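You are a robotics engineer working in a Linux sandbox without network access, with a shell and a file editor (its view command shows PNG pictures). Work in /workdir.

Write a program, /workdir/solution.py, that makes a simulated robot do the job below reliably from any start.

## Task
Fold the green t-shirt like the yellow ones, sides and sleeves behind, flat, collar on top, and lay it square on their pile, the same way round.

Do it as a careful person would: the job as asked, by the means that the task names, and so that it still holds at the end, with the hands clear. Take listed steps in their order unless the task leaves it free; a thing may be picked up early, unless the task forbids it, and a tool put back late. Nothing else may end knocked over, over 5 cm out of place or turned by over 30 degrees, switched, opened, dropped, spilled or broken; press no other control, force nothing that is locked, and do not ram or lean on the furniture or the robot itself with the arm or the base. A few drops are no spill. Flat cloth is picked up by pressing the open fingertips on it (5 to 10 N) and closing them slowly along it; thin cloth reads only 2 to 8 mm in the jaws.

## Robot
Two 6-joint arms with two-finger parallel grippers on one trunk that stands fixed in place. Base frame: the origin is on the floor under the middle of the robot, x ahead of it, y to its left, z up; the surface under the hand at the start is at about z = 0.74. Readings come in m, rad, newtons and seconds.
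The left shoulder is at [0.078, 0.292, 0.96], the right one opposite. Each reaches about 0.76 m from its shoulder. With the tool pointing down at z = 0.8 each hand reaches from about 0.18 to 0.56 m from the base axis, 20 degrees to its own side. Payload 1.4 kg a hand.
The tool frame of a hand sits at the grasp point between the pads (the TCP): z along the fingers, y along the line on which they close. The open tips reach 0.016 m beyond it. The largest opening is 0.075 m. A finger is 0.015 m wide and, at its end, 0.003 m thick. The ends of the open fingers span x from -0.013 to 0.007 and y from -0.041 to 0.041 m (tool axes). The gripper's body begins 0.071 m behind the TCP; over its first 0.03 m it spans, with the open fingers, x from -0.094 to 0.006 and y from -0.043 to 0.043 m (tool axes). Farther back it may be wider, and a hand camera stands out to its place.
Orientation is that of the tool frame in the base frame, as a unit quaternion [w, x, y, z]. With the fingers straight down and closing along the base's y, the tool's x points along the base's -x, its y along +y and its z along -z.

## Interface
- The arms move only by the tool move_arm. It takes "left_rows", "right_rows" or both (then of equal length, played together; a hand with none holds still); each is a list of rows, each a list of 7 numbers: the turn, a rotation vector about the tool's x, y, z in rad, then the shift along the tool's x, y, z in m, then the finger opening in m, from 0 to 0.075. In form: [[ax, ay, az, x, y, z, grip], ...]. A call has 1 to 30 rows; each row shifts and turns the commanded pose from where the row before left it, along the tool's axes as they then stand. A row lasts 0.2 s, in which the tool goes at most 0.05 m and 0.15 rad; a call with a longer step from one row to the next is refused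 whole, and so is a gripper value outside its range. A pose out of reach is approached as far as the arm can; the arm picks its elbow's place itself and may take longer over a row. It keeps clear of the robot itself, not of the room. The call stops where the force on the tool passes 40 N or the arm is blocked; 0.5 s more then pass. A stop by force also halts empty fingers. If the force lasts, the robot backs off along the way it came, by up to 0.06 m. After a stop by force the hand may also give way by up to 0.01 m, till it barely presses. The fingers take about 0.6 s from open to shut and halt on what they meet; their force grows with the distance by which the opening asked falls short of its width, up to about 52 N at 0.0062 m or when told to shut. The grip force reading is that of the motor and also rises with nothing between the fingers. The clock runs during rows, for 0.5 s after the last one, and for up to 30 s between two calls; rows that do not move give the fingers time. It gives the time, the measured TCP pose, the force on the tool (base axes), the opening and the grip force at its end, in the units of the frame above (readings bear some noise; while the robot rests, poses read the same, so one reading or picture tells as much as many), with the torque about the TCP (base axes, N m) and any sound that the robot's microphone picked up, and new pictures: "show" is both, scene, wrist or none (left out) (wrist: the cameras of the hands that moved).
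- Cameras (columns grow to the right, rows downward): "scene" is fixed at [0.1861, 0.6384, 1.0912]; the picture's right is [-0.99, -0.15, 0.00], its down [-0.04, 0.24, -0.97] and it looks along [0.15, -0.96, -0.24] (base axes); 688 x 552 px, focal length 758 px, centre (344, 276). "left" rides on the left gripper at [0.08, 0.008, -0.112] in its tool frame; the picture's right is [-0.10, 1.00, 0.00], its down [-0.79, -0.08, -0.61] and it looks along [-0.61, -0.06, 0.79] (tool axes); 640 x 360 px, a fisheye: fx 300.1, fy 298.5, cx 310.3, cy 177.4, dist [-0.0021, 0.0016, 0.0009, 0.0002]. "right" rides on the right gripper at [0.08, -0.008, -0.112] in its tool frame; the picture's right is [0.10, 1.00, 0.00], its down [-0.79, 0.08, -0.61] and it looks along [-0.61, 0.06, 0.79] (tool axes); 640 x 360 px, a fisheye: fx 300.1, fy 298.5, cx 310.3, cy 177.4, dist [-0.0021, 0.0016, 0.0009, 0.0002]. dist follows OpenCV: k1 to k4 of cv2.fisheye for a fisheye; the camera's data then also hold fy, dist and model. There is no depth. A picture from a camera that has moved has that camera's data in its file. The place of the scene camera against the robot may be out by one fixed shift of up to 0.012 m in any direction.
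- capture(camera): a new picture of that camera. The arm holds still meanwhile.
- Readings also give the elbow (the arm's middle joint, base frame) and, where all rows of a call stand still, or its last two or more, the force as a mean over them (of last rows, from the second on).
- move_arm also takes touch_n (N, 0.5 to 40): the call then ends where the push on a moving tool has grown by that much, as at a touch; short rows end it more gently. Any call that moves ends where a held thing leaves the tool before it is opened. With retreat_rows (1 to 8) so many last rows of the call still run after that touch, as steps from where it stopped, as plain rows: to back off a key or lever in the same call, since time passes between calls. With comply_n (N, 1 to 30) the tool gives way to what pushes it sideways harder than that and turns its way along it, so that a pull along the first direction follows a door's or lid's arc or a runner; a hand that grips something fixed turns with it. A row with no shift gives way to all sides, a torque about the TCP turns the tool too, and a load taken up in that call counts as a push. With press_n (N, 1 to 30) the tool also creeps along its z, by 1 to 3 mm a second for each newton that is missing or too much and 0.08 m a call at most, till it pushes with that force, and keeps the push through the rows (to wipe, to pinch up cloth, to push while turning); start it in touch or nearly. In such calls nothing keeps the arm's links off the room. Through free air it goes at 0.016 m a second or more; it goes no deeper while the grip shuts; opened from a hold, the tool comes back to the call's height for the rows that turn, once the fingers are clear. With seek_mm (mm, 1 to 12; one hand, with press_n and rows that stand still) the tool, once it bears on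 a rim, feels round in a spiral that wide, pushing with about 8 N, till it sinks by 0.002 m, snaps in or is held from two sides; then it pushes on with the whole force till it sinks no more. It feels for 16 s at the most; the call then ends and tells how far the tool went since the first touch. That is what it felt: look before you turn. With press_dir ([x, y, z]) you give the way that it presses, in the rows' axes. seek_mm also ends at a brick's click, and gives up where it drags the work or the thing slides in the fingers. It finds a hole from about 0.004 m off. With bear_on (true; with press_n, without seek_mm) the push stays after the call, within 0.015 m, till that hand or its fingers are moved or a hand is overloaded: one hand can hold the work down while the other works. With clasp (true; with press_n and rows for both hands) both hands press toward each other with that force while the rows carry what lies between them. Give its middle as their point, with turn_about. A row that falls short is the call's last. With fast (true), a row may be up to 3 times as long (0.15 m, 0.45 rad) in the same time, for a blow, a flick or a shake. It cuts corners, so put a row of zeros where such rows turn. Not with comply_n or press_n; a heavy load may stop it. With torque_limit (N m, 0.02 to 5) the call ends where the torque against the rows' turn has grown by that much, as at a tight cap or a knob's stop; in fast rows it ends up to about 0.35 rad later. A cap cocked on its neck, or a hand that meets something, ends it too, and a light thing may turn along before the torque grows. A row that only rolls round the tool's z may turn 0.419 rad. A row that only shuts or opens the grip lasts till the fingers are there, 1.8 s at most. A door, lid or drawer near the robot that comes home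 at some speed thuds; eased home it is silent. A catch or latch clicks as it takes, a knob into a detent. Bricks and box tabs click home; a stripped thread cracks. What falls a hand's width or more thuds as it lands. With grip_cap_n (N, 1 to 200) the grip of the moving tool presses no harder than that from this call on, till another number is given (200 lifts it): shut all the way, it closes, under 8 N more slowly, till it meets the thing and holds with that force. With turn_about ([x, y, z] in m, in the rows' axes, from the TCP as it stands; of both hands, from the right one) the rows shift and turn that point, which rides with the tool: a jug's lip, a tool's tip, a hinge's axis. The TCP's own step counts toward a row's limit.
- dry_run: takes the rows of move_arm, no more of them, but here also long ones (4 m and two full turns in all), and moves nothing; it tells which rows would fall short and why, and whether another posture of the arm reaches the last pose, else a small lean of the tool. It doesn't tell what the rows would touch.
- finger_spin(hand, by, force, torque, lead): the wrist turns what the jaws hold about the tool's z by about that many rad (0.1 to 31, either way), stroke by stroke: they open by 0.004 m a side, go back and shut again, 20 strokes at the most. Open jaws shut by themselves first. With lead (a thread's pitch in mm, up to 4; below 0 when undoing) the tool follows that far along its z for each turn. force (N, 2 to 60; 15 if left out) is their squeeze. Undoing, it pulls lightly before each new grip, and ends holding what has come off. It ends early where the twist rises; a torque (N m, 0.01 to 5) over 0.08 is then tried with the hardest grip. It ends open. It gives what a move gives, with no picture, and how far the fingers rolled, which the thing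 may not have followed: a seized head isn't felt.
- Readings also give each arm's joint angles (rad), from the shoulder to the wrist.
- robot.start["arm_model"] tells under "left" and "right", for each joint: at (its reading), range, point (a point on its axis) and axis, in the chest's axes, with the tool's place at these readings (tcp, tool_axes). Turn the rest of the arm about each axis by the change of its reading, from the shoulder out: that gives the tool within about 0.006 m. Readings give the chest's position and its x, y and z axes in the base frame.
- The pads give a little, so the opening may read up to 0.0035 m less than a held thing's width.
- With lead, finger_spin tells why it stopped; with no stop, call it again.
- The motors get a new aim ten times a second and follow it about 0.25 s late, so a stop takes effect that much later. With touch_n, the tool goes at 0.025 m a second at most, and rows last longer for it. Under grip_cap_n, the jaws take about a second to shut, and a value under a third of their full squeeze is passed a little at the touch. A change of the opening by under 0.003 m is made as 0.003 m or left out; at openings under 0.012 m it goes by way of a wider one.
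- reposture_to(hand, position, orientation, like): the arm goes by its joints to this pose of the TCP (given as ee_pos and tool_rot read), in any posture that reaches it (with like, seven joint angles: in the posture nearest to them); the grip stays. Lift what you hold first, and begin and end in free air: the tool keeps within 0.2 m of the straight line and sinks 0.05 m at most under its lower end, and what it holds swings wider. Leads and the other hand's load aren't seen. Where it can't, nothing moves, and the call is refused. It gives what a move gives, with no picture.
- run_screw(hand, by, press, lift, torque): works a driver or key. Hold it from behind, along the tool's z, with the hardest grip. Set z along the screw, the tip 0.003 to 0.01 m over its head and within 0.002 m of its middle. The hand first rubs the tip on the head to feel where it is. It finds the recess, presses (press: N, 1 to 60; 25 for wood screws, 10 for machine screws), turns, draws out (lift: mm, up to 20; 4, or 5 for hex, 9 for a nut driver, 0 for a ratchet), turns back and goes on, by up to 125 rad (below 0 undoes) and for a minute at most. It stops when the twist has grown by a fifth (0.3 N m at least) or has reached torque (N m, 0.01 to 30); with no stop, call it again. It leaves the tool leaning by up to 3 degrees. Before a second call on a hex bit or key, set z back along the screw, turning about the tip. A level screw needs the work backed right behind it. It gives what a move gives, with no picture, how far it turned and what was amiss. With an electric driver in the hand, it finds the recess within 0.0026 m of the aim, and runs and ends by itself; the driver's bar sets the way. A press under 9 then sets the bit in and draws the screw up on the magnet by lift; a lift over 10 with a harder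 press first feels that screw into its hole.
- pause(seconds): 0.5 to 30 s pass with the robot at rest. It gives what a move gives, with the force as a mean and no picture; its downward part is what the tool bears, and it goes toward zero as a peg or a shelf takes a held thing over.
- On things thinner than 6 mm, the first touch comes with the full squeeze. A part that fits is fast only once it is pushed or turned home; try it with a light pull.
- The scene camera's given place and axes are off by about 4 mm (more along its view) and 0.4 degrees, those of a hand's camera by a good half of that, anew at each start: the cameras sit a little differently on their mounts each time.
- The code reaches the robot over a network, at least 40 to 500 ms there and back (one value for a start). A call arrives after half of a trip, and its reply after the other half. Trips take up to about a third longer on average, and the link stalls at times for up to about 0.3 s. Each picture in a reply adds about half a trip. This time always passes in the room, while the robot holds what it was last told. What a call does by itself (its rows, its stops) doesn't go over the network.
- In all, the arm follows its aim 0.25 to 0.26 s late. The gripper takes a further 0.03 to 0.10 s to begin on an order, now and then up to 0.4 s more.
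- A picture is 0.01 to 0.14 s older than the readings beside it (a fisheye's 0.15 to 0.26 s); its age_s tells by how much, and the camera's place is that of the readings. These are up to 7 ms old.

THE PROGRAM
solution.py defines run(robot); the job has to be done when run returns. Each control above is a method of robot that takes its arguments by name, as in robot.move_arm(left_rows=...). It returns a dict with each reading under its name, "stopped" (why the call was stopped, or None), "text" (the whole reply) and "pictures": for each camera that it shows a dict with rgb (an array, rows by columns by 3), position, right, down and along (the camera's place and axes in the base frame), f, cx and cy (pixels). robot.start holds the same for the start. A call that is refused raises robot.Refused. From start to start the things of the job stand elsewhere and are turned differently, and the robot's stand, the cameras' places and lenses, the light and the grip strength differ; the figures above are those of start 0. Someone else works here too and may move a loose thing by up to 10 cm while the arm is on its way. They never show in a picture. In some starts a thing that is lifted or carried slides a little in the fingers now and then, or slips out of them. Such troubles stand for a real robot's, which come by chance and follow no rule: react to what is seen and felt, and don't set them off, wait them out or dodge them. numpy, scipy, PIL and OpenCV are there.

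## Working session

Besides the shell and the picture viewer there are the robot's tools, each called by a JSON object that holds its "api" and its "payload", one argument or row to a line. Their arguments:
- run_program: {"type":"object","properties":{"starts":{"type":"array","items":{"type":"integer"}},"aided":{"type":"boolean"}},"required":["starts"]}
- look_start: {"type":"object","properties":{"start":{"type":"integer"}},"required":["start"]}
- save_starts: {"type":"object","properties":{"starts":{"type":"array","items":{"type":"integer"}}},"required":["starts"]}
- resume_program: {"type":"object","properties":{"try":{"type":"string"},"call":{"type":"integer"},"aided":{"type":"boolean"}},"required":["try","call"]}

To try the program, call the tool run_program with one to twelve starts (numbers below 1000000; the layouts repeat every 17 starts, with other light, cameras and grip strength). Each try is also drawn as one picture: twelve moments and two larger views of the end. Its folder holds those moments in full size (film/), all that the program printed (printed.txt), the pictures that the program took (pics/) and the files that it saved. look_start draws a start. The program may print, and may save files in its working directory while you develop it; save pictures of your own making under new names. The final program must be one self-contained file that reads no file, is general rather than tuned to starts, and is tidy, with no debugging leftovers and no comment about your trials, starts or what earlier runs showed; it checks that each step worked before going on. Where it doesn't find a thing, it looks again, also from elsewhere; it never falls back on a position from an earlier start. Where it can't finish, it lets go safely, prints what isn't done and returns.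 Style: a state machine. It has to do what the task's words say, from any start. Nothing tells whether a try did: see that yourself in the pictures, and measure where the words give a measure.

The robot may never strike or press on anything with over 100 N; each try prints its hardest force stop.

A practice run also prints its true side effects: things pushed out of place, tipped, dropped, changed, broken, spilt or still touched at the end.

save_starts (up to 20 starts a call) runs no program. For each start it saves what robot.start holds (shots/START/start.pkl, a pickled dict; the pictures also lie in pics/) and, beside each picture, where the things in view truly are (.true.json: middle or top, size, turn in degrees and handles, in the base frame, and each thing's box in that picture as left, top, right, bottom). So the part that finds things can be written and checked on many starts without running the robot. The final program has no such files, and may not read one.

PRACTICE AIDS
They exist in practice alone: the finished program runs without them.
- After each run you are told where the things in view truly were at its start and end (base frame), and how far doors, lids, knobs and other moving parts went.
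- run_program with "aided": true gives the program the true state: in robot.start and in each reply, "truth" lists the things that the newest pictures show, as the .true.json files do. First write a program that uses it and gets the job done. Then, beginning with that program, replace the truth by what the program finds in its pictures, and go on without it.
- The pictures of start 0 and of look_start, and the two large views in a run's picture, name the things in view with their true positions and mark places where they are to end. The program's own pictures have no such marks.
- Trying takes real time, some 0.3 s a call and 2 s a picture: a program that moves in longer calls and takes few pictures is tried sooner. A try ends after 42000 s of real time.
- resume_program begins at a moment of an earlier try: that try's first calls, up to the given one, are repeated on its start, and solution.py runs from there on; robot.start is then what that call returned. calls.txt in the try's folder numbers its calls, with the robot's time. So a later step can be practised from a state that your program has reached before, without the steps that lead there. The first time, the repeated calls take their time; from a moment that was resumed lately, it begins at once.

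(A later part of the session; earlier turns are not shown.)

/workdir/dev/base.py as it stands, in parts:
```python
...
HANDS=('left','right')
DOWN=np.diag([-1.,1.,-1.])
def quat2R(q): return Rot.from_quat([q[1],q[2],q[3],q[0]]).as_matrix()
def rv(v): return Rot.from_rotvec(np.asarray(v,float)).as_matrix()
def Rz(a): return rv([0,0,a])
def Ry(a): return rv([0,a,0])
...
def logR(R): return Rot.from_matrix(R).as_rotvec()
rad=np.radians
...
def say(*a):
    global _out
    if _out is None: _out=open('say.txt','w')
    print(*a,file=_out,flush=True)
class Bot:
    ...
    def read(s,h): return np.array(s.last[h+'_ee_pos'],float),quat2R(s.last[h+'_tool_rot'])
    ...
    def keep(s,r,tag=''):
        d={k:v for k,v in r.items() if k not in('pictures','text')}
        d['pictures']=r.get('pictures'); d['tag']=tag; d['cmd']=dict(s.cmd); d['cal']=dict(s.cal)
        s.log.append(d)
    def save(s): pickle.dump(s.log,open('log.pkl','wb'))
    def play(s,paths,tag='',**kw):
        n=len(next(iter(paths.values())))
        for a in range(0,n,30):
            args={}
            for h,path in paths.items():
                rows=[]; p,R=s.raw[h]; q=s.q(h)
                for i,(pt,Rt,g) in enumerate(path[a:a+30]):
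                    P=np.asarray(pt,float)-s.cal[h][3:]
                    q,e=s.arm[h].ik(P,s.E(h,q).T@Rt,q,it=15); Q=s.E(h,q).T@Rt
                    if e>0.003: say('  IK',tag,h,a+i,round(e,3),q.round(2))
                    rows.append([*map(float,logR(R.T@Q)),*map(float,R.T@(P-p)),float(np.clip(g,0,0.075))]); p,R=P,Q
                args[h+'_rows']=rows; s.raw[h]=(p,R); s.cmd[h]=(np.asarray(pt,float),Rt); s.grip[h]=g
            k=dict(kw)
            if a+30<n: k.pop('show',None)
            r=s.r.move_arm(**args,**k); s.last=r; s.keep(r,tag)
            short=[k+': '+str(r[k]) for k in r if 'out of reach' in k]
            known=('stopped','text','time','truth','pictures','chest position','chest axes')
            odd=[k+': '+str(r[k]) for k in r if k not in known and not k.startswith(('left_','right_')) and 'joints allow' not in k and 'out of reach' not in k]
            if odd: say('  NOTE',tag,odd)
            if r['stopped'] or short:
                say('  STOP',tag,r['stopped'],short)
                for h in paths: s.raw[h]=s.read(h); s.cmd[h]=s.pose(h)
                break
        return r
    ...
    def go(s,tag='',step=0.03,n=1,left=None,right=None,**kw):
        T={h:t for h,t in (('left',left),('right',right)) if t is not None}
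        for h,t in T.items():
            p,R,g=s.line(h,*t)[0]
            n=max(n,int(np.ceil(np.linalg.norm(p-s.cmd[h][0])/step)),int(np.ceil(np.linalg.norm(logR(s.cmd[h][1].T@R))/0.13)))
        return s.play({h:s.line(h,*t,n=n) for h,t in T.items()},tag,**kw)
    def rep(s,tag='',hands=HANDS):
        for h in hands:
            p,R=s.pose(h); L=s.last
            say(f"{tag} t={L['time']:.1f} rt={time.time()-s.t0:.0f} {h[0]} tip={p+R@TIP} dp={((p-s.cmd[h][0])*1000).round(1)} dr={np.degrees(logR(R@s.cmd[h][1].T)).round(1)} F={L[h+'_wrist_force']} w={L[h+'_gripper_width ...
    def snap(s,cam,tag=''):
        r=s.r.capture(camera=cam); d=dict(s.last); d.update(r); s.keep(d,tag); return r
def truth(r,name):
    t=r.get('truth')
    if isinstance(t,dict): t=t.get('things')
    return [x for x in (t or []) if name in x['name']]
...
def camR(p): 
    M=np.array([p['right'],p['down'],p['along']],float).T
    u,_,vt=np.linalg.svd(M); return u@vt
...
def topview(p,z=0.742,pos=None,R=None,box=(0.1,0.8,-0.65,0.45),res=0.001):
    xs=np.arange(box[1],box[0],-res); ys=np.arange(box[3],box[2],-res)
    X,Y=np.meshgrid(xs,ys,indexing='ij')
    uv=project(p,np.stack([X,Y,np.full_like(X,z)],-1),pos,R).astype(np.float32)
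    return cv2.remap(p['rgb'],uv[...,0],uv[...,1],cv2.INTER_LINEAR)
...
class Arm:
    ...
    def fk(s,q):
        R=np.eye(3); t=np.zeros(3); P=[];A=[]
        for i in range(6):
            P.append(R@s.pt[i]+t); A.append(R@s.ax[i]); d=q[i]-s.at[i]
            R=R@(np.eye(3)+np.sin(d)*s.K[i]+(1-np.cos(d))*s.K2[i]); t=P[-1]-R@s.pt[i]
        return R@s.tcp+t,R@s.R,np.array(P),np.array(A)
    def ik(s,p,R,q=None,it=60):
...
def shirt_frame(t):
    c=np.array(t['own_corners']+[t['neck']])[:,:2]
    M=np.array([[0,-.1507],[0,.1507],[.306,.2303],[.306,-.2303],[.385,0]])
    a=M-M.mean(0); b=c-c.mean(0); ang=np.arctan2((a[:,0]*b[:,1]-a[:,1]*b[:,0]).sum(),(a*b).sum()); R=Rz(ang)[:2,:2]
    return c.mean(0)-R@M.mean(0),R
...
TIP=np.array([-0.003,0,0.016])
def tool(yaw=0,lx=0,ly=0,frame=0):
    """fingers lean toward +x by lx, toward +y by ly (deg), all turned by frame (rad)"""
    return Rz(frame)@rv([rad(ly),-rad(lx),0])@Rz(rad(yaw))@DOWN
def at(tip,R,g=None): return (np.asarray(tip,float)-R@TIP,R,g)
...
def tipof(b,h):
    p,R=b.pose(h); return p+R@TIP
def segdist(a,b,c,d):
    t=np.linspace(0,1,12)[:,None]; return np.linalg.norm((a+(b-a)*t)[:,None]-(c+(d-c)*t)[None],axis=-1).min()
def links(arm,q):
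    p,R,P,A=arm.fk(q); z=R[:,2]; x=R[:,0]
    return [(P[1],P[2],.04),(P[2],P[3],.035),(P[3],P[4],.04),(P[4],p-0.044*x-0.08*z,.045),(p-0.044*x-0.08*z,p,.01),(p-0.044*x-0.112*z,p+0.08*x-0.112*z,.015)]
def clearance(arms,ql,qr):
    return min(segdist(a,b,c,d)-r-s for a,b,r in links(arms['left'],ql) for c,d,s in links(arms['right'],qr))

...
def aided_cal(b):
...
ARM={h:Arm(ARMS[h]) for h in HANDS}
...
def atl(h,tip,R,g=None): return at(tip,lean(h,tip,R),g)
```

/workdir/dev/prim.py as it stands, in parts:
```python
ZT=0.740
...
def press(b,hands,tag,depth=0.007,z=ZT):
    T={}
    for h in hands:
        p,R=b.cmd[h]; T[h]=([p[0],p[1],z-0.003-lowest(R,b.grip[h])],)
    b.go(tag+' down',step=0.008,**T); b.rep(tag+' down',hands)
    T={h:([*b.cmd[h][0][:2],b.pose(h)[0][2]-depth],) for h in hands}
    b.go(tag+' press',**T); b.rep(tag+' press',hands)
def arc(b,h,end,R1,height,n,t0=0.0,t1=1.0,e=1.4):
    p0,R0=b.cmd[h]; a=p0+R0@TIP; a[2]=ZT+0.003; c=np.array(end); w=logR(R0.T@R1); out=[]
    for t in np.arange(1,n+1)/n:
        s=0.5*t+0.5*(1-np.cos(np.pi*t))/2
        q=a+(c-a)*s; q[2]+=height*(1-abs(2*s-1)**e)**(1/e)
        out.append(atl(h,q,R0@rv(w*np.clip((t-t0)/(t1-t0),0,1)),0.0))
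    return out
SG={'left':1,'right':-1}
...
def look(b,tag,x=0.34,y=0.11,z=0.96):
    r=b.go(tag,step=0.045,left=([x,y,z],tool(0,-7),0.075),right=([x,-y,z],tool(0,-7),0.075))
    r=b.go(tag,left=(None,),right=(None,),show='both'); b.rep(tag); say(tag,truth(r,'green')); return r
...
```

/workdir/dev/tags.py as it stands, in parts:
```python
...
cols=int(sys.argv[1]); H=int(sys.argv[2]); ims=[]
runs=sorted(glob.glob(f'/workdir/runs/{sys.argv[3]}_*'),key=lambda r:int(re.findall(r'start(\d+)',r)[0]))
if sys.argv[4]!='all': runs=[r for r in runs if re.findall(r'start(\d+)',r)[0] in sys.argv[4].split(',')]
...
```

View /workdir/dev/v.png

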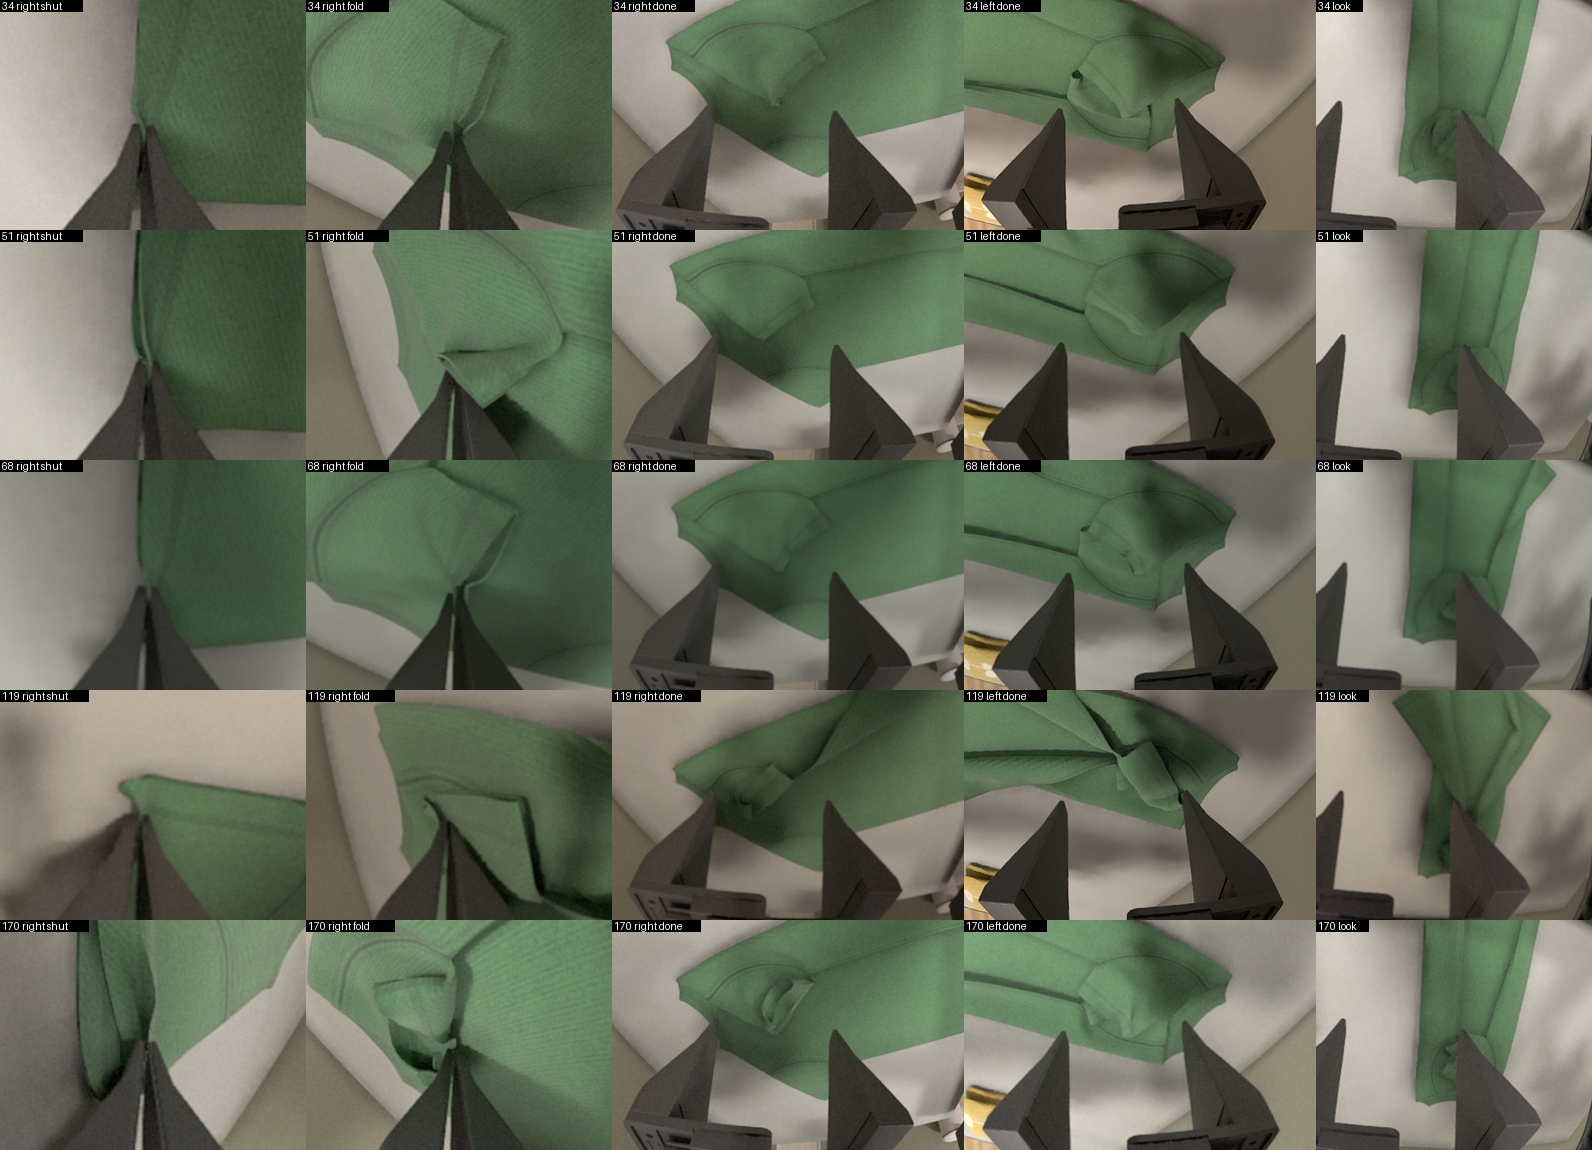

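```bash
cd /workdir/dev
cat > t5.py <<'EOF'
from base import *
import glob
names=['upper','fore','wrist','hand','finger','cam']
for r in ['004_start34','004_start17','005_start85','005_start170','005_start187','005_start34','005_start119']:
    L=pickle.load(open(f'../runs/{r}/log.pkl','rb')); best=(1,)
    for d in L:
        ql,qr=[np.array(d[h+'_joint angles'])[Arm.J] for h in HANDS]
        D=sorted((round(float(segdist(a,b,c,e)),3),names[i],names[j]) for i,(a,b,_) in enumerate(links(ARM['left'],ql)) for j,(c,e,_) in enumerate(links(ARM['right'],qr)))
        k=[d[k] for k in d if 'out of reach' in k]
        if k: print(r,d['tag'],D[:3],round(clearance(ARM,ql,qr),3),k[0][-60:-14])
        else: best=min(best,(round(clearance(ARM,ql,qr),3),d['tag'],D[:2]))
    print(r,'OK min',best)
EOF
python3 t5.py
```

```text
004_start34 fold3 [(0.115, 'wrist', 'hand'), (0.116, 'fore', 'hand'), (0.116, 'wrist', 'finger')] 0.03 rm would meet the other arm; short by 0.012 m 
004_start34 off [(0.115, 'wrist', 'hand'), (0.116, 'fore', 'hand'), (0.116, 'wrist', 'finger')] 0.03  arm would meet the other arm; short by 0.026 
004_start34 OK min (np.float64(0.023), 'off', [(0.108, 'cam', 'finger'), (0.109, 'cam', 'hand')])
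004_start17 fold2 [(0.095, 'hand', 'cam'), (0.1, 'wrist', 'cam'), (0.111, 'cam', 'cam')] 0.035 would meet the robot's body; short by 0.006 m 
004_start17 OK min (np.float64(0.036), 'open', [(0.096, 'hand', 'cam'), (0.101, 'wrist', 'cam')])
005_start85 off [(0.118, 'finger', 'hand'), (0.118, 'finger', 'wrist'), (0.132, 'hand', 'hand')] 0.042 rm would meet the other arm; short by 0.023 m 
005_start85 park [(0.116, 'finger', 'hand'), (0.116, 'finger', 'wrist'), (0.129, 'hand', 'hand')] 0.039 rm would meet the other arm; short by 0.037 m 
005_start85 over [(0.117, 'finger', 'hand'), (0.117, 'finger', 'wrist'), (0.129, 'hand', 'wrist')] 0.04 arm would meet the other arm; short by 0.021 m
005_start85 left down [(0.117, 'finger', 'hand'), (0.117, 'finger', 'wrist'), (0.129, 'hand', 'wrist')] 0.04  arm would meet the other arm; short by 0.008 
005_start85 OK min (np.float64(0.035), 'left shut', [(0.115, 'finger', 'hand'), (0.115, 'finger', 'wrist')])
005_start170 off [(0.109, 'finger', 'hand'), (0.109, 'finger', 'wrist'), (0.137, 'hand', 'hand')] 0.047  arm would meet the other arm; short by 0.014 
005_start170 OK min (np.float64(0.045), 'off', [(0.117, 'hand', 'finger'), (0.117, 'wrist', 'finger')])
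005_start187 off [(0.113, 'finger', 'hand'), (0.113, 'finger', 'wrist'), (0.127, 'hand', 'wrist')] 0.038 rm would meet the other arm; short by 0.025 m 
005_start187 park [(0.111, 'finger', 'wrist'), (0.112, 'finger', 'hand'), (0.125, 'hand', 'wrist')] 0.036 rm would meet the other arm; short by 0.038 m 
005_start187 over [(0.112, 'finger', 'hand'), (0.112, 'finger', 'wrist'), (0.126, 'hand', 'wrist')] 0.037 arm would meet the other arm; short by 0.02 m 
005_start187 left down [(0.111, 'finger', 'wrist'), (0.112, 'finger', 'hand'), (0.126, 'hand', 'wrist')] 0.037  arm would meet the other arm; short by 0.008 
005_start187 left slide [(0.105, 'finger', 'hand'), (0.105, 'finger', 'wrist'), (0.119, 'hand', 'wrist')] 0.03  arm would meet the other arm; short by 0.007 
005_start187 OK min (np.float64(0.029), 'left shut', [(0.107, 'finger', 'hand'), (0.107, 'finger', 'wrist')])
005_start34 OK min (np.float64(0.053), 'off', [(0.143, 'finger', 'hand'), (0.143, 'finger', 'wrist')])
005_start119 OK min (np.float64(0.074), 'start', [(0.164, 'hand', 'hand'), (0.164, 'hand', 'wrist')])
```

```bash
cd /workdir/dev; cat > e4.py <<'EOF'
def dry(b,paths):
    args={}
    for h,path in paths.items():
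        p,R=b.raw[h]; rows=[]
        for (P,Q,g) in path:
            rows.append([*map(float,logR(R.T@Q)),*map(float,R.T@(P-p)),float(g)]); p,R=P,Q
        args[h+'_rows']=rows
    return b.r.dry_run(**args)
def body(b,robot,k):
    def T(h,yaw=0,lx=0,lin=0,roll=0): return tool(yaw*SG[h],lx,-lin*SG[h])@Rz(rad(roll*SG[h]))
    b.go('a',step=.045,**{h:at([.35,.2*SG[h],.85],T(h,-90,0,20),0.026) for h in HANDS})
    vs=np.arange(0.15,0.015,-0.01)
    for x,yaw,lx,lin in [(.28,-90,0,20),(.28,-90,0,30),(.28,-90,0,40),(.28,-90,0,50),(.22,-90,0,40),(.19,-90,0,40),(.55,-90,5,30),(.53,-90,0,40),(.53,-90,0,50),(.3,0,0,0),(.3,0,0,20)]:
        P={h:[at([x,v*SG[h],.745],T(h,yaw,lx,lin),0.026) for v in vs] for h in HANDS}
        say('H',x,yaw,lx,lin,dry(b,P)['text'][:330].replace('\n',' | '))
    b.go('a',step=.045,left=at([.3,.1,.85],T('left'),0.026),right=at([.5,-.22,.85],T('right'),0.026))
    for hx in (.22,.26):
      for yaw,lx,lin in [(0,0,0),(0,0,20),(0,-15,0),(0,-15,20),(0,0,35)]:
        ts=np.linspace(0,1,9)
        P={'left':[at([hx+.02,-.146+.11*t,.745+.04*np.sin(np.pi*t)],T('left',yaw,lx,lin*t),0.026) for t in ts],
           'right':[atl('right',[hx+.285,-.224+.25*t,.745+.1*np.sin(np.pi*t)],T('right',30-60*t,30*t),0.026) for t in ts]}
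        cl=[round(clearance(ARM,ARM['left'].ik(*l[:2])[0],ARM['right'].ik(*r[:2])[0]),3) for l,r in zip(P['left'],P['right'])]
        say('S',hx,yaw,lx,lin,np.array(cl),dry(b,P)['text'][:300].replace('\n',' | '))
EOF
cat base.py prim.py e4.py > ../solution.py
```

```text
(no output)
```

{"api": "run_program", "payload": {
  "starts": [0],
  "aided": true
}}

```text
start 0: the program ran to its end; ended at 8 s after 23 calls; force stops 0; side effects: none; picture: runs/006_start0/film.png
truly, at the start (base frame, m): green t-shirt middle [0.392, 0.003, 0.742], its own corners (two of the hem, then the upper outer ends) [[0.2, -0.163, 0.742], [0.175, 0.137, 0.742], [0.474, 0.241, 0.743], [0.511, -0.218, 0.743]], the middle of its top edge [0.571, 0.018, 0.742], 100% lying open; folded yellow t-shirt middle [0.371, -0.377, 0.77], turned -84.0 degrees; folded yellow t-shirt middle [0.377, -0.369, 0.75], turned -87.0 degrees
truly, at the end (base frame, m): green t-shirt middle [0.392, 0.003, 0.742], its own corners (two of the hem, then the upper outer ends) [[0.2, -0.163, 0.742], [0.175, 0.137, 0.742], [0.474, 0.241, 0.743], [0.511, -0.218, 0.743]], the middle of its top edge [0.571, 0.018, 0.742], 100% lying open; folded yellow t-shirt middle [0.371, -0.377, 0.77], turned -84.0 degrees; folded yellow t-shirt middle [0.377, -0.369, 0.75], turned -87.0 degrees
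```

```bash
cd /workdir; cat runs/006_start0/say.txt
```

```text
H 0.28 -90 0 20 every row is in reach
H 0.28 -90 0 30 every row is in reach
H 0.28 -90 0 40 every row is in reach
H 0.28 -90 0 50 every row is in reach
H 0.22 -90 0 40 every row is in reach
H 0.19 -90 0 40 left hand would fall short: row 1, 2, 3, 4, 5, 6, 7, 8, 9, 10, 11, 12, 13, 14 (row 1: the arm would meet the robot's body; short by 0.017 m and 0.035 rad; no clear posture reaches the last pose from here; it does with the tool turned by [0.0, 0.192, -0.175] rad about the base axes) | right hand would fall short: row 1, 2, 3, 4, 5,
H 0.55 -90 5 30 every row is in reach
H 0.53 -90 0 40 every row is in reach
H 0.53 -90 0 50 every row is in reach
H 0.3 0 0 0 every row is in reach
H 0.3 0 0 20 every row is in reach
S 0.22 0 0 0 [ 0.067  0.066  0.053  0.043  0.037  0.034  0.03   0.012 -0.01 ] right hand would fall short: row 9 (row 9: the arm would meet the other arm; short by 0.003 m and 0.017 rad; no clear posture reaches the last pose from here; it does with the tool turned by [0.192, 0.14, 0.105] rad about the base axes)
S 0.22 0 0 20 [0.067 0.066 0.052 0.041 0.033 0.03  0.03  0.034 0.033] left hand would fall short: row 9 (row 9: the arm would meet the robot's body; short by 0.007 m and 0.017 rad; no clear posture reaches the last pose from here; it does with the tool turned by [-0.192, 0.175, -0.07] rad about the base axes)
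S 0.22 0 -15 0 [ 0.032  0.014  0.002 -0.006 -0.011 -0.012 -0.007 -0.004 -0.026] left hand would fall short: row 3, 4, 5, 6, 7, 9 (row 3: the arm would meet the other arm; short by 0.011 m and 0.0 rad; another posture of the arm reaches the last pose) | right hand would fall short: row 7, 9 (row 7: the arm would meet the other arm; short by 0.02 m and 0.07 rad; no clear posture re
S 0.22 0 -15 20 [ 0.032  0.014  0.001 -0.01  -0.018 -0.022 -0.017 -0.007  0.005] left hand would fall short: row 3, 4, 5, 6, 7, 8 (row 3: the arm would meet the other arm; short by 0.02 m and 0.035 rad; another posture of the arm reaches the last pose)
S 0.22 0 0 35 [0.067 0.067 0.053 0.043 0.037 0.036 0.037 0.04  0.043] left hand would fall short: row 8, 9 (row 8: the arm would meet the robot's body; short by 0.004 m and 0.017 rad; no clear posture reaches the last pose from here; it does with the tool turned by [0.0, 0.209, -0.157] rad about the base axes)
S 0.26 0 0 0 [ 0.048  0.05   0.047  0.04   0.032  0.022  0.009 -0.009 -0.03 ] right hand would fall short: row 9 (row 9: the arm would meet the other arm; short by 0.045 m and 0.14 rad; no clear posture reaches the last pose from here; it does with the tool turned by [0.227, -0.07, 0.122] rad about the base axes)
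S 0.26 0 0 20 [0.048 0.059 0.049 0.038 0.031 0.028 0.029 0.033 0.017] every row is in reach
S 0.26 0 -15 0 [ 0.064  0.034 -0.    -0.008 -0.013 -0.014 -0.009 -0.022 -0.046] left hand would fall short: row 1, 2 (row 1: joint 4 at its end (1 is at the shoulder); short by 0.022 m and 0.017 rad; another posture of the arm reaches the last pose) | right hand would fall short: row 2, 3, 4, 5, 6, 7, 8, 9 (row 2: the arm would meet the other arm; short by 0.031 m and 0.087 rad; 
S 0.26 0 -15 20 [ 0.064  0.012 -0.001 -0.011 -0.02  -0.024 -0.019 -0.008 -0.007] left hand would fall short: row 1 (row 1: joint 4 at its end (1 is at the shoulder); short by 0.022 m and 0.017 rad; another posture of the arm reaches the last pose) | right hand would fall short: row 2, 3, 4, 5, 6, 7, 8, 9 (row 2: the arm would meet the other arm; short by 0.031 m and 0.087 rad; no 
S 0.26 0 0 35 [0.048 0.064 0.05  0.041 0.035 0.035 0.037 0.039 0.043] every row is in reach
```

```bash
cd /workdir/dev; cat >> base.py <<'EOF'
def true_cam(d,h,cal=None):
    x=(cal or d['cal'])[h]; p=d['pictures'][h]; tcp=np.array(d[h+'_ee_pos'])
    E=rv(x[:3]@ARM[h].fk(np.array(d[h+'_joint angles'])[Arm.J])[3][3:])
    return p,tcp+x[3:]+E@(p['position']-tcp),E@camR(p)
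EOF
cat > top.py <<'EOF'
import sys,glob,re
from base import *
from PIL import Image
# usage: top.py cols run starts x0,x1,y0,y1,res tag/cam/z ...
cols=int(sys.argv[1]); runs=sorted(glob.glob(f'/workdir/runs/{sys.argv[2]}_*'),key=lambda r:int(re.findall(r'start(\d+)',r)[0]))
if sys.argv[3]!='all': runs=[r for r in runs if re.findall(r'start(\d+)',r)[0] in sys.argv[3].split(',')]
*box,res=map(float,sys.argv[4].split(',')); ims=[]
for r in runs:
    L=pickle.load(open(r+'/log.pkl','rb'))
    for a in sys.argv[5:]:
        tag,h,z=a.split('/'); c=[d for d in L if d['tag']==tag and d['pictures'] and h in d['pictures']]
        if not c: ims.append(None); continue
        d=c[-1]; p,pos,R=true_cam(d,h); im=topview(p,float(z),pos,R,box,res); im=(255*(im/255)**0.75).astype(np.uint8)
        px=lambda x,y:(int((box[3]-y)/res),int((box[1]-x)/res))
        for x in np.arange(0.1,0.8,0.05):
            for y in np.arange(-0.7,0.5,0.05): cv2.circle(im,px(x,y),1,(0,0,255),-1)
        for t in truth(d,'green'):
            for q in t['own_corners']+[t['neck']]: cv2.circle(im,px(*q[:2]),2,(255,0,0),-1)
        cv2.putText(im,re.findall(r'start(\d+)',r)[0]+' '+tag,(2,12),0,0.42,(255,0,255),1); ims.append(im)
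z=np.zeros_like([i for i in ims if i is not None][0]); ims=[z if i is None else i for i in ims]; ims+=[z]*(-len(ims)%cols)
M=np.vstack([np.hstack(ims[i:i+cols]) for i in range(0,len(ims),cols)]); Image.fromarray(M).save('/workdir/dev/'+os.environ.get('O','v')+'.png'); print(M.shape)
EOF
python3 top.py 4 005 34,51 0.16,0.62,-0.16,0.16,0.001 look/left/0.75 look/right/0.75
```

```text
(460, 1280, 3)
```

View /workdir/dev/v.png

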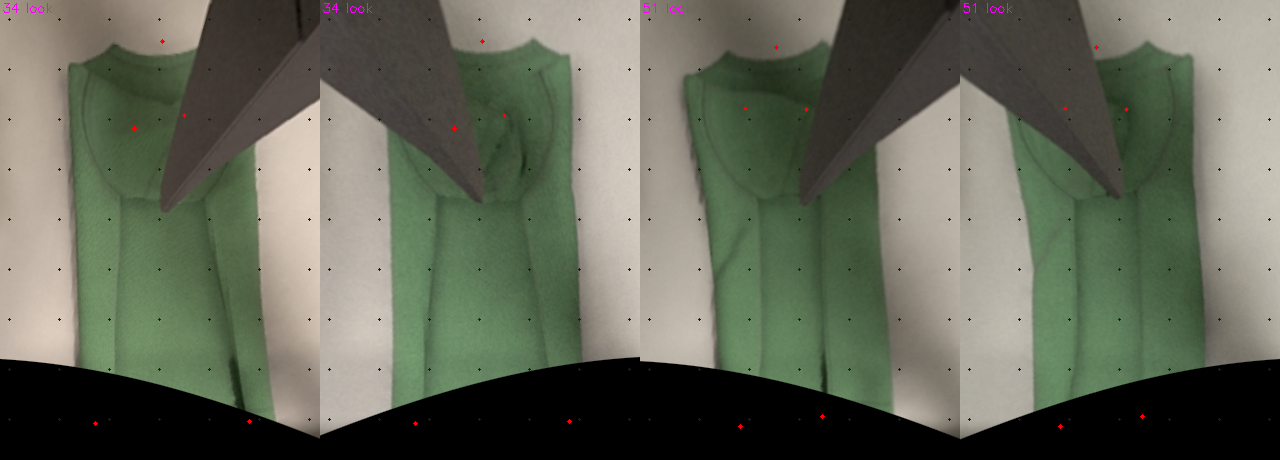

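```bash
cd /workdir/dev; sed -i "s/and 'out of reach' not in k\]/and 'out of reach' not in k and not k.startswith('stop')]/" base.py
cat > e5.py <<'EOF'
def body(b,robot,k):
    var=k//17
    o,F=aided_cal(b); a=np.arctan2(F[1,0],F[0,0])
    pile=max(truth(robot.start,'yellow'),key=lambda t:t['centre'][2]); pc=np.array(pile['centre']); pa=rad(pile['yaw']+90)
    def S(u,v,z=0): return np.array([*(o+F@[u,v]),ZT+z])
    def T(h,yaw=0,lx=0,lin=0,roll=0): return tool(yaw*SG[h],lx,-lin*SG[h],a)@Rz(rad(roll*SG[h]))
    def res(tag,r):
        t=truth(r,'green')[0]
        say('RES',tag,t['top_z'],t['lies_open'],[(np.r_[(np.array(c[:2])-o)@F,c[2]-ZT]*1000).round().astype(int).tolist() for c in t['own_corners']+[t['neck']]]); return t
    # slide
    o1=np.array([0.255,max(0,pc[1]+0.38)])
    u=0.06 if o[0]>0.25 else 0.22
    b.go('over',step=0.045,**{h:atl(h,S(u,.11*SG[h],.03),T(h),0.05) for h in HANDS})
    press(b,HANDS,'slide',0.005)
    c0=S(u,0); c1=np.array([o1[0]+u,o1[1],ZT]); n=int(max(np.linalg.norm(c1-c0),abs(a)*0.2)/0.012)+2
    b.play({h:[(c0+(c1-c0)*t+Rz(-a*t)@(b.cmd[h][0]-c0),Rz(-a*t)@b.cmd[h][1],0.05) for t in np.arange(1,n+1)/n] for h in HANDS},'slide'); b.rep('slid')
    b.go('up',**{h:(b.cmd[h][0]+[0,0,.04],) for h in HANDS})
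    o,F=o1,np.eye(2); t=res('slid',look(b,'slid')); o,F=shirt_frame(t); a=np.arctan2(F[1,0],F[0,0])
    # sides
    for h,g in (('right','left'),('left','right')):
        s=SG[h]; t=truth(b.last,'green')[0]; C=[(np.array(c[:2])-o)@F for c in t['own_corners']]
        hem=C[0 if s<0 else 1]+[0.022,-s*0.004]; cuff=C[3 if s<0 else 2]+[-0.021,-s*0.006]
        b.go('pre',step=0.045,**{h:atl(h,S(*cuff,.10),T(h,30),0.026),g:at(S(hem[0]+.03,-s*0.03,.14),T(g,0,0,10),0.026)})
        b.go('over',step=0.045,**{h:atl(h,S(*cuff,.03),T(h,30),0.026),g:atl(g,S(*hem,.03),T(g),0.026)})
        press(b,HANDS,h,0.006)
        b.go(h+' shut',n=2,show='wrist',**{x:(None,None,0.0) for x in HANDS}); b.rep('shut')
        b.play({h:arc(b,h,S(cuff[0]+0.005,cuff[1]-s*0.254,0.018),T(h,-30,30),0.10,16),g:arc(b,g,S(hem[0],hem[1]-s*0.105,0.014),T(g,0,0,38),0.035,16,t1=0.8)},h+' fold',show='wrist'); b.rep('fold')
        b.go('open',**{x:(None,None,0.02) for x in HANDS})
        b.go('off',step=0.02,**{x:atl(x,b.cmd[x][0]+b.cmd[x][1]@TIP+Rz(a)@[0,-s*0.03,0.022],b.cmd[x][1]) for x in HANDS})
        b.go('off',step=0.045,**{h:at(S(.18,s*.10,.13),T(h,0,10)),g:at(S(.07,-s*.13,.13),T(g,0,0,10))})
        t=res(h,look(b,h+' done'))
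    # half
    C=[(np.array(c[:2])-o)@F for c in t['own_corners']]; nk=(np.array(t['neck'][:2])-o)@F
    vc=(C[0][1]+C[1][1])/4+nk[1]/2; lin=[35,45][var%2]; hv=0.062
    b.go('pre',step=0.045,**{h:at(S(0.04,vc+0.13*SG[h],.12),T(h,-90,0,lin),0.032) for h in HANDS})
    b.go('over',step=0.045,**{h:at(S(C[i][0]+0.005,vc+hv*SG[h],.04),T(h,-90,0,lin),0.032) for i,h in ((0,'right'),(1,'left'))})
    press(b,HANDS,'half',0.006)
    b.go('half shut',n=2,show='wrist',**{x:(None,None,0.0) for x in HANDS}); b.rep('shut')
    drag=0.05
    way=[(0,0.003,0),(0.005,0.06,0),(0.05,0.135,0),(0.19-drag,0.172,0),(0.27-drag,0.115,0),(0.352-drag,0.03,0)]
    for i,(u,z,_) in enumerate(way[1:]):
        b.go('half%d'%i,step=0.02,show='both' if i in(2,4) else 'none',**{h:atl(h,S(u,vc+(nk[1]-vc)*u/0.3+hv*SG[h],z),T(h,-90,0,lin),0.0) for h in HANDS})
    b.rep('half'); res('half end',b.last)
    b.go('open',**{x:(None,None,0.024) for x in HANDS})
    b.go('off',step=0.02,**{x:atl(x,b.cmd[x][0]+b.cmd[x][1]@TIP+Rz(a)@[0.025,0.01*SG[x],0.025],b.cmd[x][1]) for x in HANDS})
    b.go('off',step=0.045,**{h:at(S(0.15,vc+0.15*SG[h],.14),T(h,-80,0,20),0.075) for h in HANDS})
    t=res('half',look(b,'half done'))
    # transfer
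    Q=np.array([(np.array(c[:2])-o)@F for c in t['corners']]); near=Q[np.argsort(Q[:,0])[:2]]; e=near.mean(0); say('corners',Q.tolist())
    nk=(np.array(t['neck'][:2])-o)@F; L=nk[0]+0.012-e[0]; h='right'
    g,bite=[(0.05,0.035),(0.04,0.025),(0.065,0.05)][var%3]
    R0=T(h,-90); 
    b.go('over',step=0.045,left=([0.3,0.33,0.95],tool(-30,-5),0.075),right=at(S(e[0]+bite-g/2,e[1],0.06),R0,g))
    b.go('near',step=0.02,right=at(S(e[0]+bite-g/2,e[1],0.02),R0,g))
    press(b,[h],'pack',0.007); b.snap(h,'pack press')
    b.go('pack shut',n=3,show='both',right=(None,None,0.0)); b.rep('shut',[h])
    H=L+0.005
    b.go('lift',step=0.02,right=atl(h,S(e[0]+0.02,e[1],0.10),R0),show='both'); b.snap('left','lift')
    b.go('lift2',step=0.02,right=atl(h,S(e[0]+0.04,e[1]-0.03,H+0.04),R0),show='both'); b.snap('left','lift2'); b.rep('lift',[h]); res('hang',b.last)
    P=lambda u,z:np.array([*(pc[:2]+Rz(pa)[:2,0]*u),0.781+z])
    p0=tipof(b,h); p1=P(0.10,H+0.005); n=28
    b.play({h:[atl(h,p0+(p1-p0)*t,Rz((pa-a-np.pi)*t)@R0,0.0) for t in np.arange(1,n+1)/n]},'turn',show='both'); b.rep('turn',[h])
    b.go('watch',step=0.045,left=([0.40,0.03,0.90],tool(-90,0,-15),0.075)); b.snap('left','turn')
    R1=lambda l:Rz(pa)@Ry(rad(-l))@Rz(-np.pi/2)@DOWN
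    for i,(u,z,l) in enumerate([(0.085,L-0.04,15),(0.0,0.10,22),(-L/2+0.015,0.02,30)]):
        b.go('lay%d'%i,step=0.015,show='both',right=atl(h,P(u,z),R1(l))); b.snap('left','lay%d'%i)
    b.rep('lay',[h])
    b.go('open',right=(None,None,0.035),show='wrist')
    b.go('off',step=0.015,right=atl(h,P(-L/2-0.01,0.06),R1(25)))
    b.go('end',step=0.045,right=([pc[0]-0.02,pc[1],0.97],tool(0,-7),0.075))
    r=b.go('end',left=(None,),right=(None,),show='both'); t=truth(r,'green')[0]
    say('RES end',t['top_z'],[(np.r_[(np.array(c[:2])-pc[:2])@Rz(pa)[:2,:2],c[2]-0.781]*1000).round().astype(int).tolist() for c in t['corners']+[t['neck']]])
EOF
python3 - <<'EOF'
s=open('base.py').read()
# split rows that are too long instead of being refused
s=s.replace("""        n=len(next(iter(paths.values())))
        for a in range(0,n,30):
            args={}
            for h,path in paths.items():
                rows=[]; p,R=s.raw[h]""","""        fine={h:[] for h in paths}; prev={h:(*s.cmd[h],s.grip[h]) for h in paths}
        for row in zip(*paths.values()):
            row=dict(zip(paths,row))
            m=int(max(max(np.linalg.norm(row[h][0]-prev[h][0])/0.048,np.linalg.norm(logR(prev[h][1].T@row[h][1]))/0.135) for h in paths))+1
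            for h in paths:
                w=logR(prev[h][1].T@row[h][1])
                fine[h]+=[(prev[h][0]+(row[h][0]-prev[h][0])*t,prev[h][1]@rv(w*t),row[h][2]) for t in np.arange(1,m+1)/m]
            prev=row
        paths=fine
        n=len(next(iter(paths.values())))
        for a in range(0,n,30):
            args={}
            for h,path in paths.items():
                rows=[]; p,R=s.raw[h]""")
open('base.py','w').write(s)
EOF
cat base.py prim.py e5.py > ../solution.py; python3 fake.py 0 19 37 5 25 43 10 31 41 1 30 50
```

```text
0 t=113 0 [] []
19 t=114 0 [] []
37 t=114 14 ['  IK turn right 14 0.005 [ 0.14  0.32  0.59  1.52  1.58 -0.01]', '  IK turn right 17 0.005 [0.01 0.44 0.45 1.52 1.56 0.2 ]'] ['  IK end right 0 0.141 [-0.28  1.25  0.45  1.52  1.62 -0.35]']
5 t=114 2 ['  IK end right 9 0.032 [-0.36  0.67  0.99  1.52  1.63 -0.44]', '  IK end right 0 0.035 [-0.35  0.67  0.99  1.52  1.64 -0.44]'] ['  IK end right 0 0.035 [-0.35  0.67  0.99  1.52  1.64 -0.44]']
25 t=116 22 ['  IK lay0 right 0 0.893 [-0.48 -0.27  1.74  1.09  1.33 -2.04]', '  IK lay0 right 1 0.85 [-0.32 -0.28  1.7   1.16  1.67 -2.04]'] ['  IK lay1 right 17 0.932 [-0.64 -0.45  2.83  0.39  1.26 -2.04]']
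43 t=117 6 ['  IK off right 5 0.048 [0.7  1.28 0.45 0.96 1.76 0.44]', '  IK off right 6 0.138 [0.67 1.38 0.45 1.29 1.73 0.48]'] ['  IK off right 7 0.049 [ 0.5   1.17  0.45  1.48  1.23 -0.97]']
10 t=125 50 ['  IK off right 3 0.053 [ 0.71  1.38  0.45  0.65  1.71 -0.08]', '  IK off right 4 0.069 [ 0.68  1.48  0.45  0.98  1.68 -0.04]'] ['  IK end right 0 0.074 [ 0.54 -0.77  2.83  0.77  1.84  2.04]']
31 t=114 3 ['  IK end right 14 0.045 [-0.33  0.87  0.65  1.52  1.56 -0.2 ]', '  IK end right 15 0.083 [-0.31  1.06  0.45  1.52  1.59 -0.3 ]'] ['  IK end right 0 0.083 [-0.31  1.06  0.45  1.52  1.59 -0.3 ]']
41 t=117 0 [] []
1 t=114 0 [] []
30 t=116 2 ['  IK end right 11 0.041 [-0.34  0.75  0.85  1.52  1.6  -0.34]', '  IK end right 0 0.041 [-0.34  0.75  0.85  1.52  1.6  -0.34]'] ['  IK end right 0 0.041 [-0.34  0.75  0.85  1.52  1.6  -0.34]']
50 t=115 3 ['  IK end right 12 0.094 [-0.42  0.96  0.45  1.52  1.55 -0.25]', '  IK end right 13 0.087 [-0.39  1.14  0.45  1.52  1.58 -0.34]'] ['  IK end right 0 0.099 [-0.39  1.08  0.45  1.52  1.59 -0.33]']
```

```bash
cd /workdir/dev; cat >> base.py <<'EOF'
def _geom(s):
    p,R,P,A=s.fk(np.array([0,0,0,0,np.pi/2,0]))
    s.side=-np.sign(s.ax[0][2]); s.foot=P[0][:2]; s.sh=np.array([P[1][0]-P[0][0],P[1][2]])
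    s.l1=np.linalg.norm(P[2]-P[1]); f=P[3]-P[2]; s.l2=np.linalg.norm(f); s.kink=np.arctan2(f[0],f[2])
    s.l3=(P[4]-P[3])[2]; s.hand=R.T@(p-P[3]-[0,0,s.l3])
def aik(s,p,R):
    """joint angles, and the least margin to a limit (negative: out of reach)"""
    if not hasattr(s,'l1'): _geom(s)
    W=p-R@s.hand; d=W[:2]-s.foot; psi=np.arctan2(d[1],d[0]); c,sn=np.cos(psi),np.sin(psi)
    z=R[:,2]; phi=np.arctan2(z[0]*c+z[1]*sn,z[2])%(2*np.pi); n=np.array([-np.cos(phi)*c,-np.cos(phi)*sn,np.sin(phi)])
    e=np.array([np.hypot(*d),W[2]])-s.l3*np.array([np.sin(phi),np.cos(phi)])-s.sh
    cb=(e@e-s.l1**2-s.l2**2)/(2*s.l1*s.l2); bend=np.arccos(np.clip(cb,-1,1))
    q2=np.arctan2(*e)-np.arctan2(s.l2*np.sin(bend),s.l1+s.l2*np.cos(bend)); q3=bend-s.kink
    q=np.array([-s.side*psi,q2,q3,phi-q2-q3,np.pi/2+s.side*np.arcsin(np.clip(-z[0]*sn+z[1]*c,-1,1)),np.arctan2(-s.side*(R[:,1]@n),-(R[:,0]@n))])
    return q,min((q-s.rng[:,0]).min(),(s.rng[:,1]-q).min(),(0.99-cb)*2)
def _ik(s,p,R,q=None,it=0):
    q,m=aik(s,p,R); return q,max(0,-m)+(0.004 if m<0 else 0)
Arm.ik=_ik
def lean(h,tip,R):
    d=np.r_[np.asarray(tip)[:2]-ARM[h].pt[0][:2],0]; ax=np.cross([0,0,-1.],d/np.linalg.norm(d)); step=rv(ax*rad(1)); Q=R
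    for a in range(70):
        if aik(ARM[h],np.asarray(tip)-Q@TIP,Q)[1]>0.12: return Q
        Q=step@Q
    return R
EOF
python3 - <<'EOF'
from base import *
L=pickle.load(open('../runs/004_start0/log.pkl','rb'))
print(max(np.abs(aik(ARM[h],np.array(d[h+'_ee_pos']),quat2R(d[h+'_tool_rot']))[0]-np.array(d[h+'_joint angles'])[Arm.J]).max() for d in L for h in HANDS))
a=ARM['left']; print(a.foot,a.sh,a.l1,a.l2,a.kink,a.l3,a.hand)
EOF
sed -i "s/right=(\[pc\[0\]-0.02,pc\[1\],0.97\],tool(0,-7),0.075))/right=atl(h,[pc[0],pc[1],0.92],tool(0,-7),0.075))/" e5.py
cat base.py prim.py e5.py > ../solution.py; time python3 fake.py 0 19 37 5 21 43 40 31 41 1 30 50
```

```text
0.008956120477936036
[0.06 0.3 ] [0.02 0.96] 0.2640006628779556 0.2522198445800805 -0.2400044596625416 0.07398461273277701 [0.044  0.     0.1662]
0 t=113 0 [] []
19 t=114 0 [] []
37 t=114 6 ['  IK turn right 17 0.011 [0.01 0.44 0.42 1.54 1.56 0.2 ]', '  IK turn right 24 0.009 [-0.24  0.58  0.36  1.33  1.51  0.76]'] ['  IK lay0 right 3 0.015 [-0.37  0.71  0.33  1.35  1.38  0.99]']
5 t=114 0 [] []
21 t=113 0 [] []
43 t=117 6 ['  IK off right 5 0.064 [0.7  1.34 0.24 1.02 1.76 0.44]', '  IK off right 6 0.252 [0.67 1.31 0.24 1.16 1.71 0.47]'] ['  IK off right 7 0.041 [ 0.5   1.22  0.24  1.53  1.23 -0.97]']
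40 t=113 0 [] []
31 t=114 0 [] []
41 t=117 0 [] []
1 t=114 0 [] []
30 t=116 0 [] []
50 t=114 0 [] []
real	0m7.200s
user	0m7.178s
sys	0m0.208s
```

```bash
cd /workdir/dev; python3 - <<'EOF'
s=open('base.py').read()
s=s.replace("            row=dict(zip(paths,row))\n","            row={h:atl(h,p+R@TIP,R,g) for h,(p,R,g) in zip(paths,row)}\n")
s=s.replace("[1]>0.12: return Q","[1]>0.09: return Q")
open('base.py','w').write(s)
EOF
cat base.py prim.py e5.py > ../solution.py; python3 fake.py 0 19 37 5 21 43 40 31 41 1 30 50
```

```text
0 t=113 0 [] []
19 t=114 0 [] []
37 t=114 15 ['  IK turn right 16 0.026 [0.05 0.42 0.45 1.56 1.57 0.13]', '  IK turn right 17 0.012 [0.01 0.44 0.42 1.54 1.56 0.2 ]'] ['  IK lay0 right 3 0.083 [-0.37  0.76  0.24  1.41  1.38  0.98]']
5 t=114 0 [] []
21 t=113 12 ['  IK turn right 16 0.007 [ 0.17 -0.04  0.99  1.54  1.55  0.29]', '  IK turn right 17 0.007 [ 0.11 -0.02  0.98  1.54  1.54  0.34]'] ['  IK lay0 right 3 0.011 [-0.41  0.2   0.96  1.54  1.38  0.85]']
43 t=117 0 [] []
40 t=113 0 [] []
31 t=114 0 [] []
41 t=117 0 [] []
1 t=114 0 [] []
30 t=116 0 [] []
50 t=114 0 [] []
```

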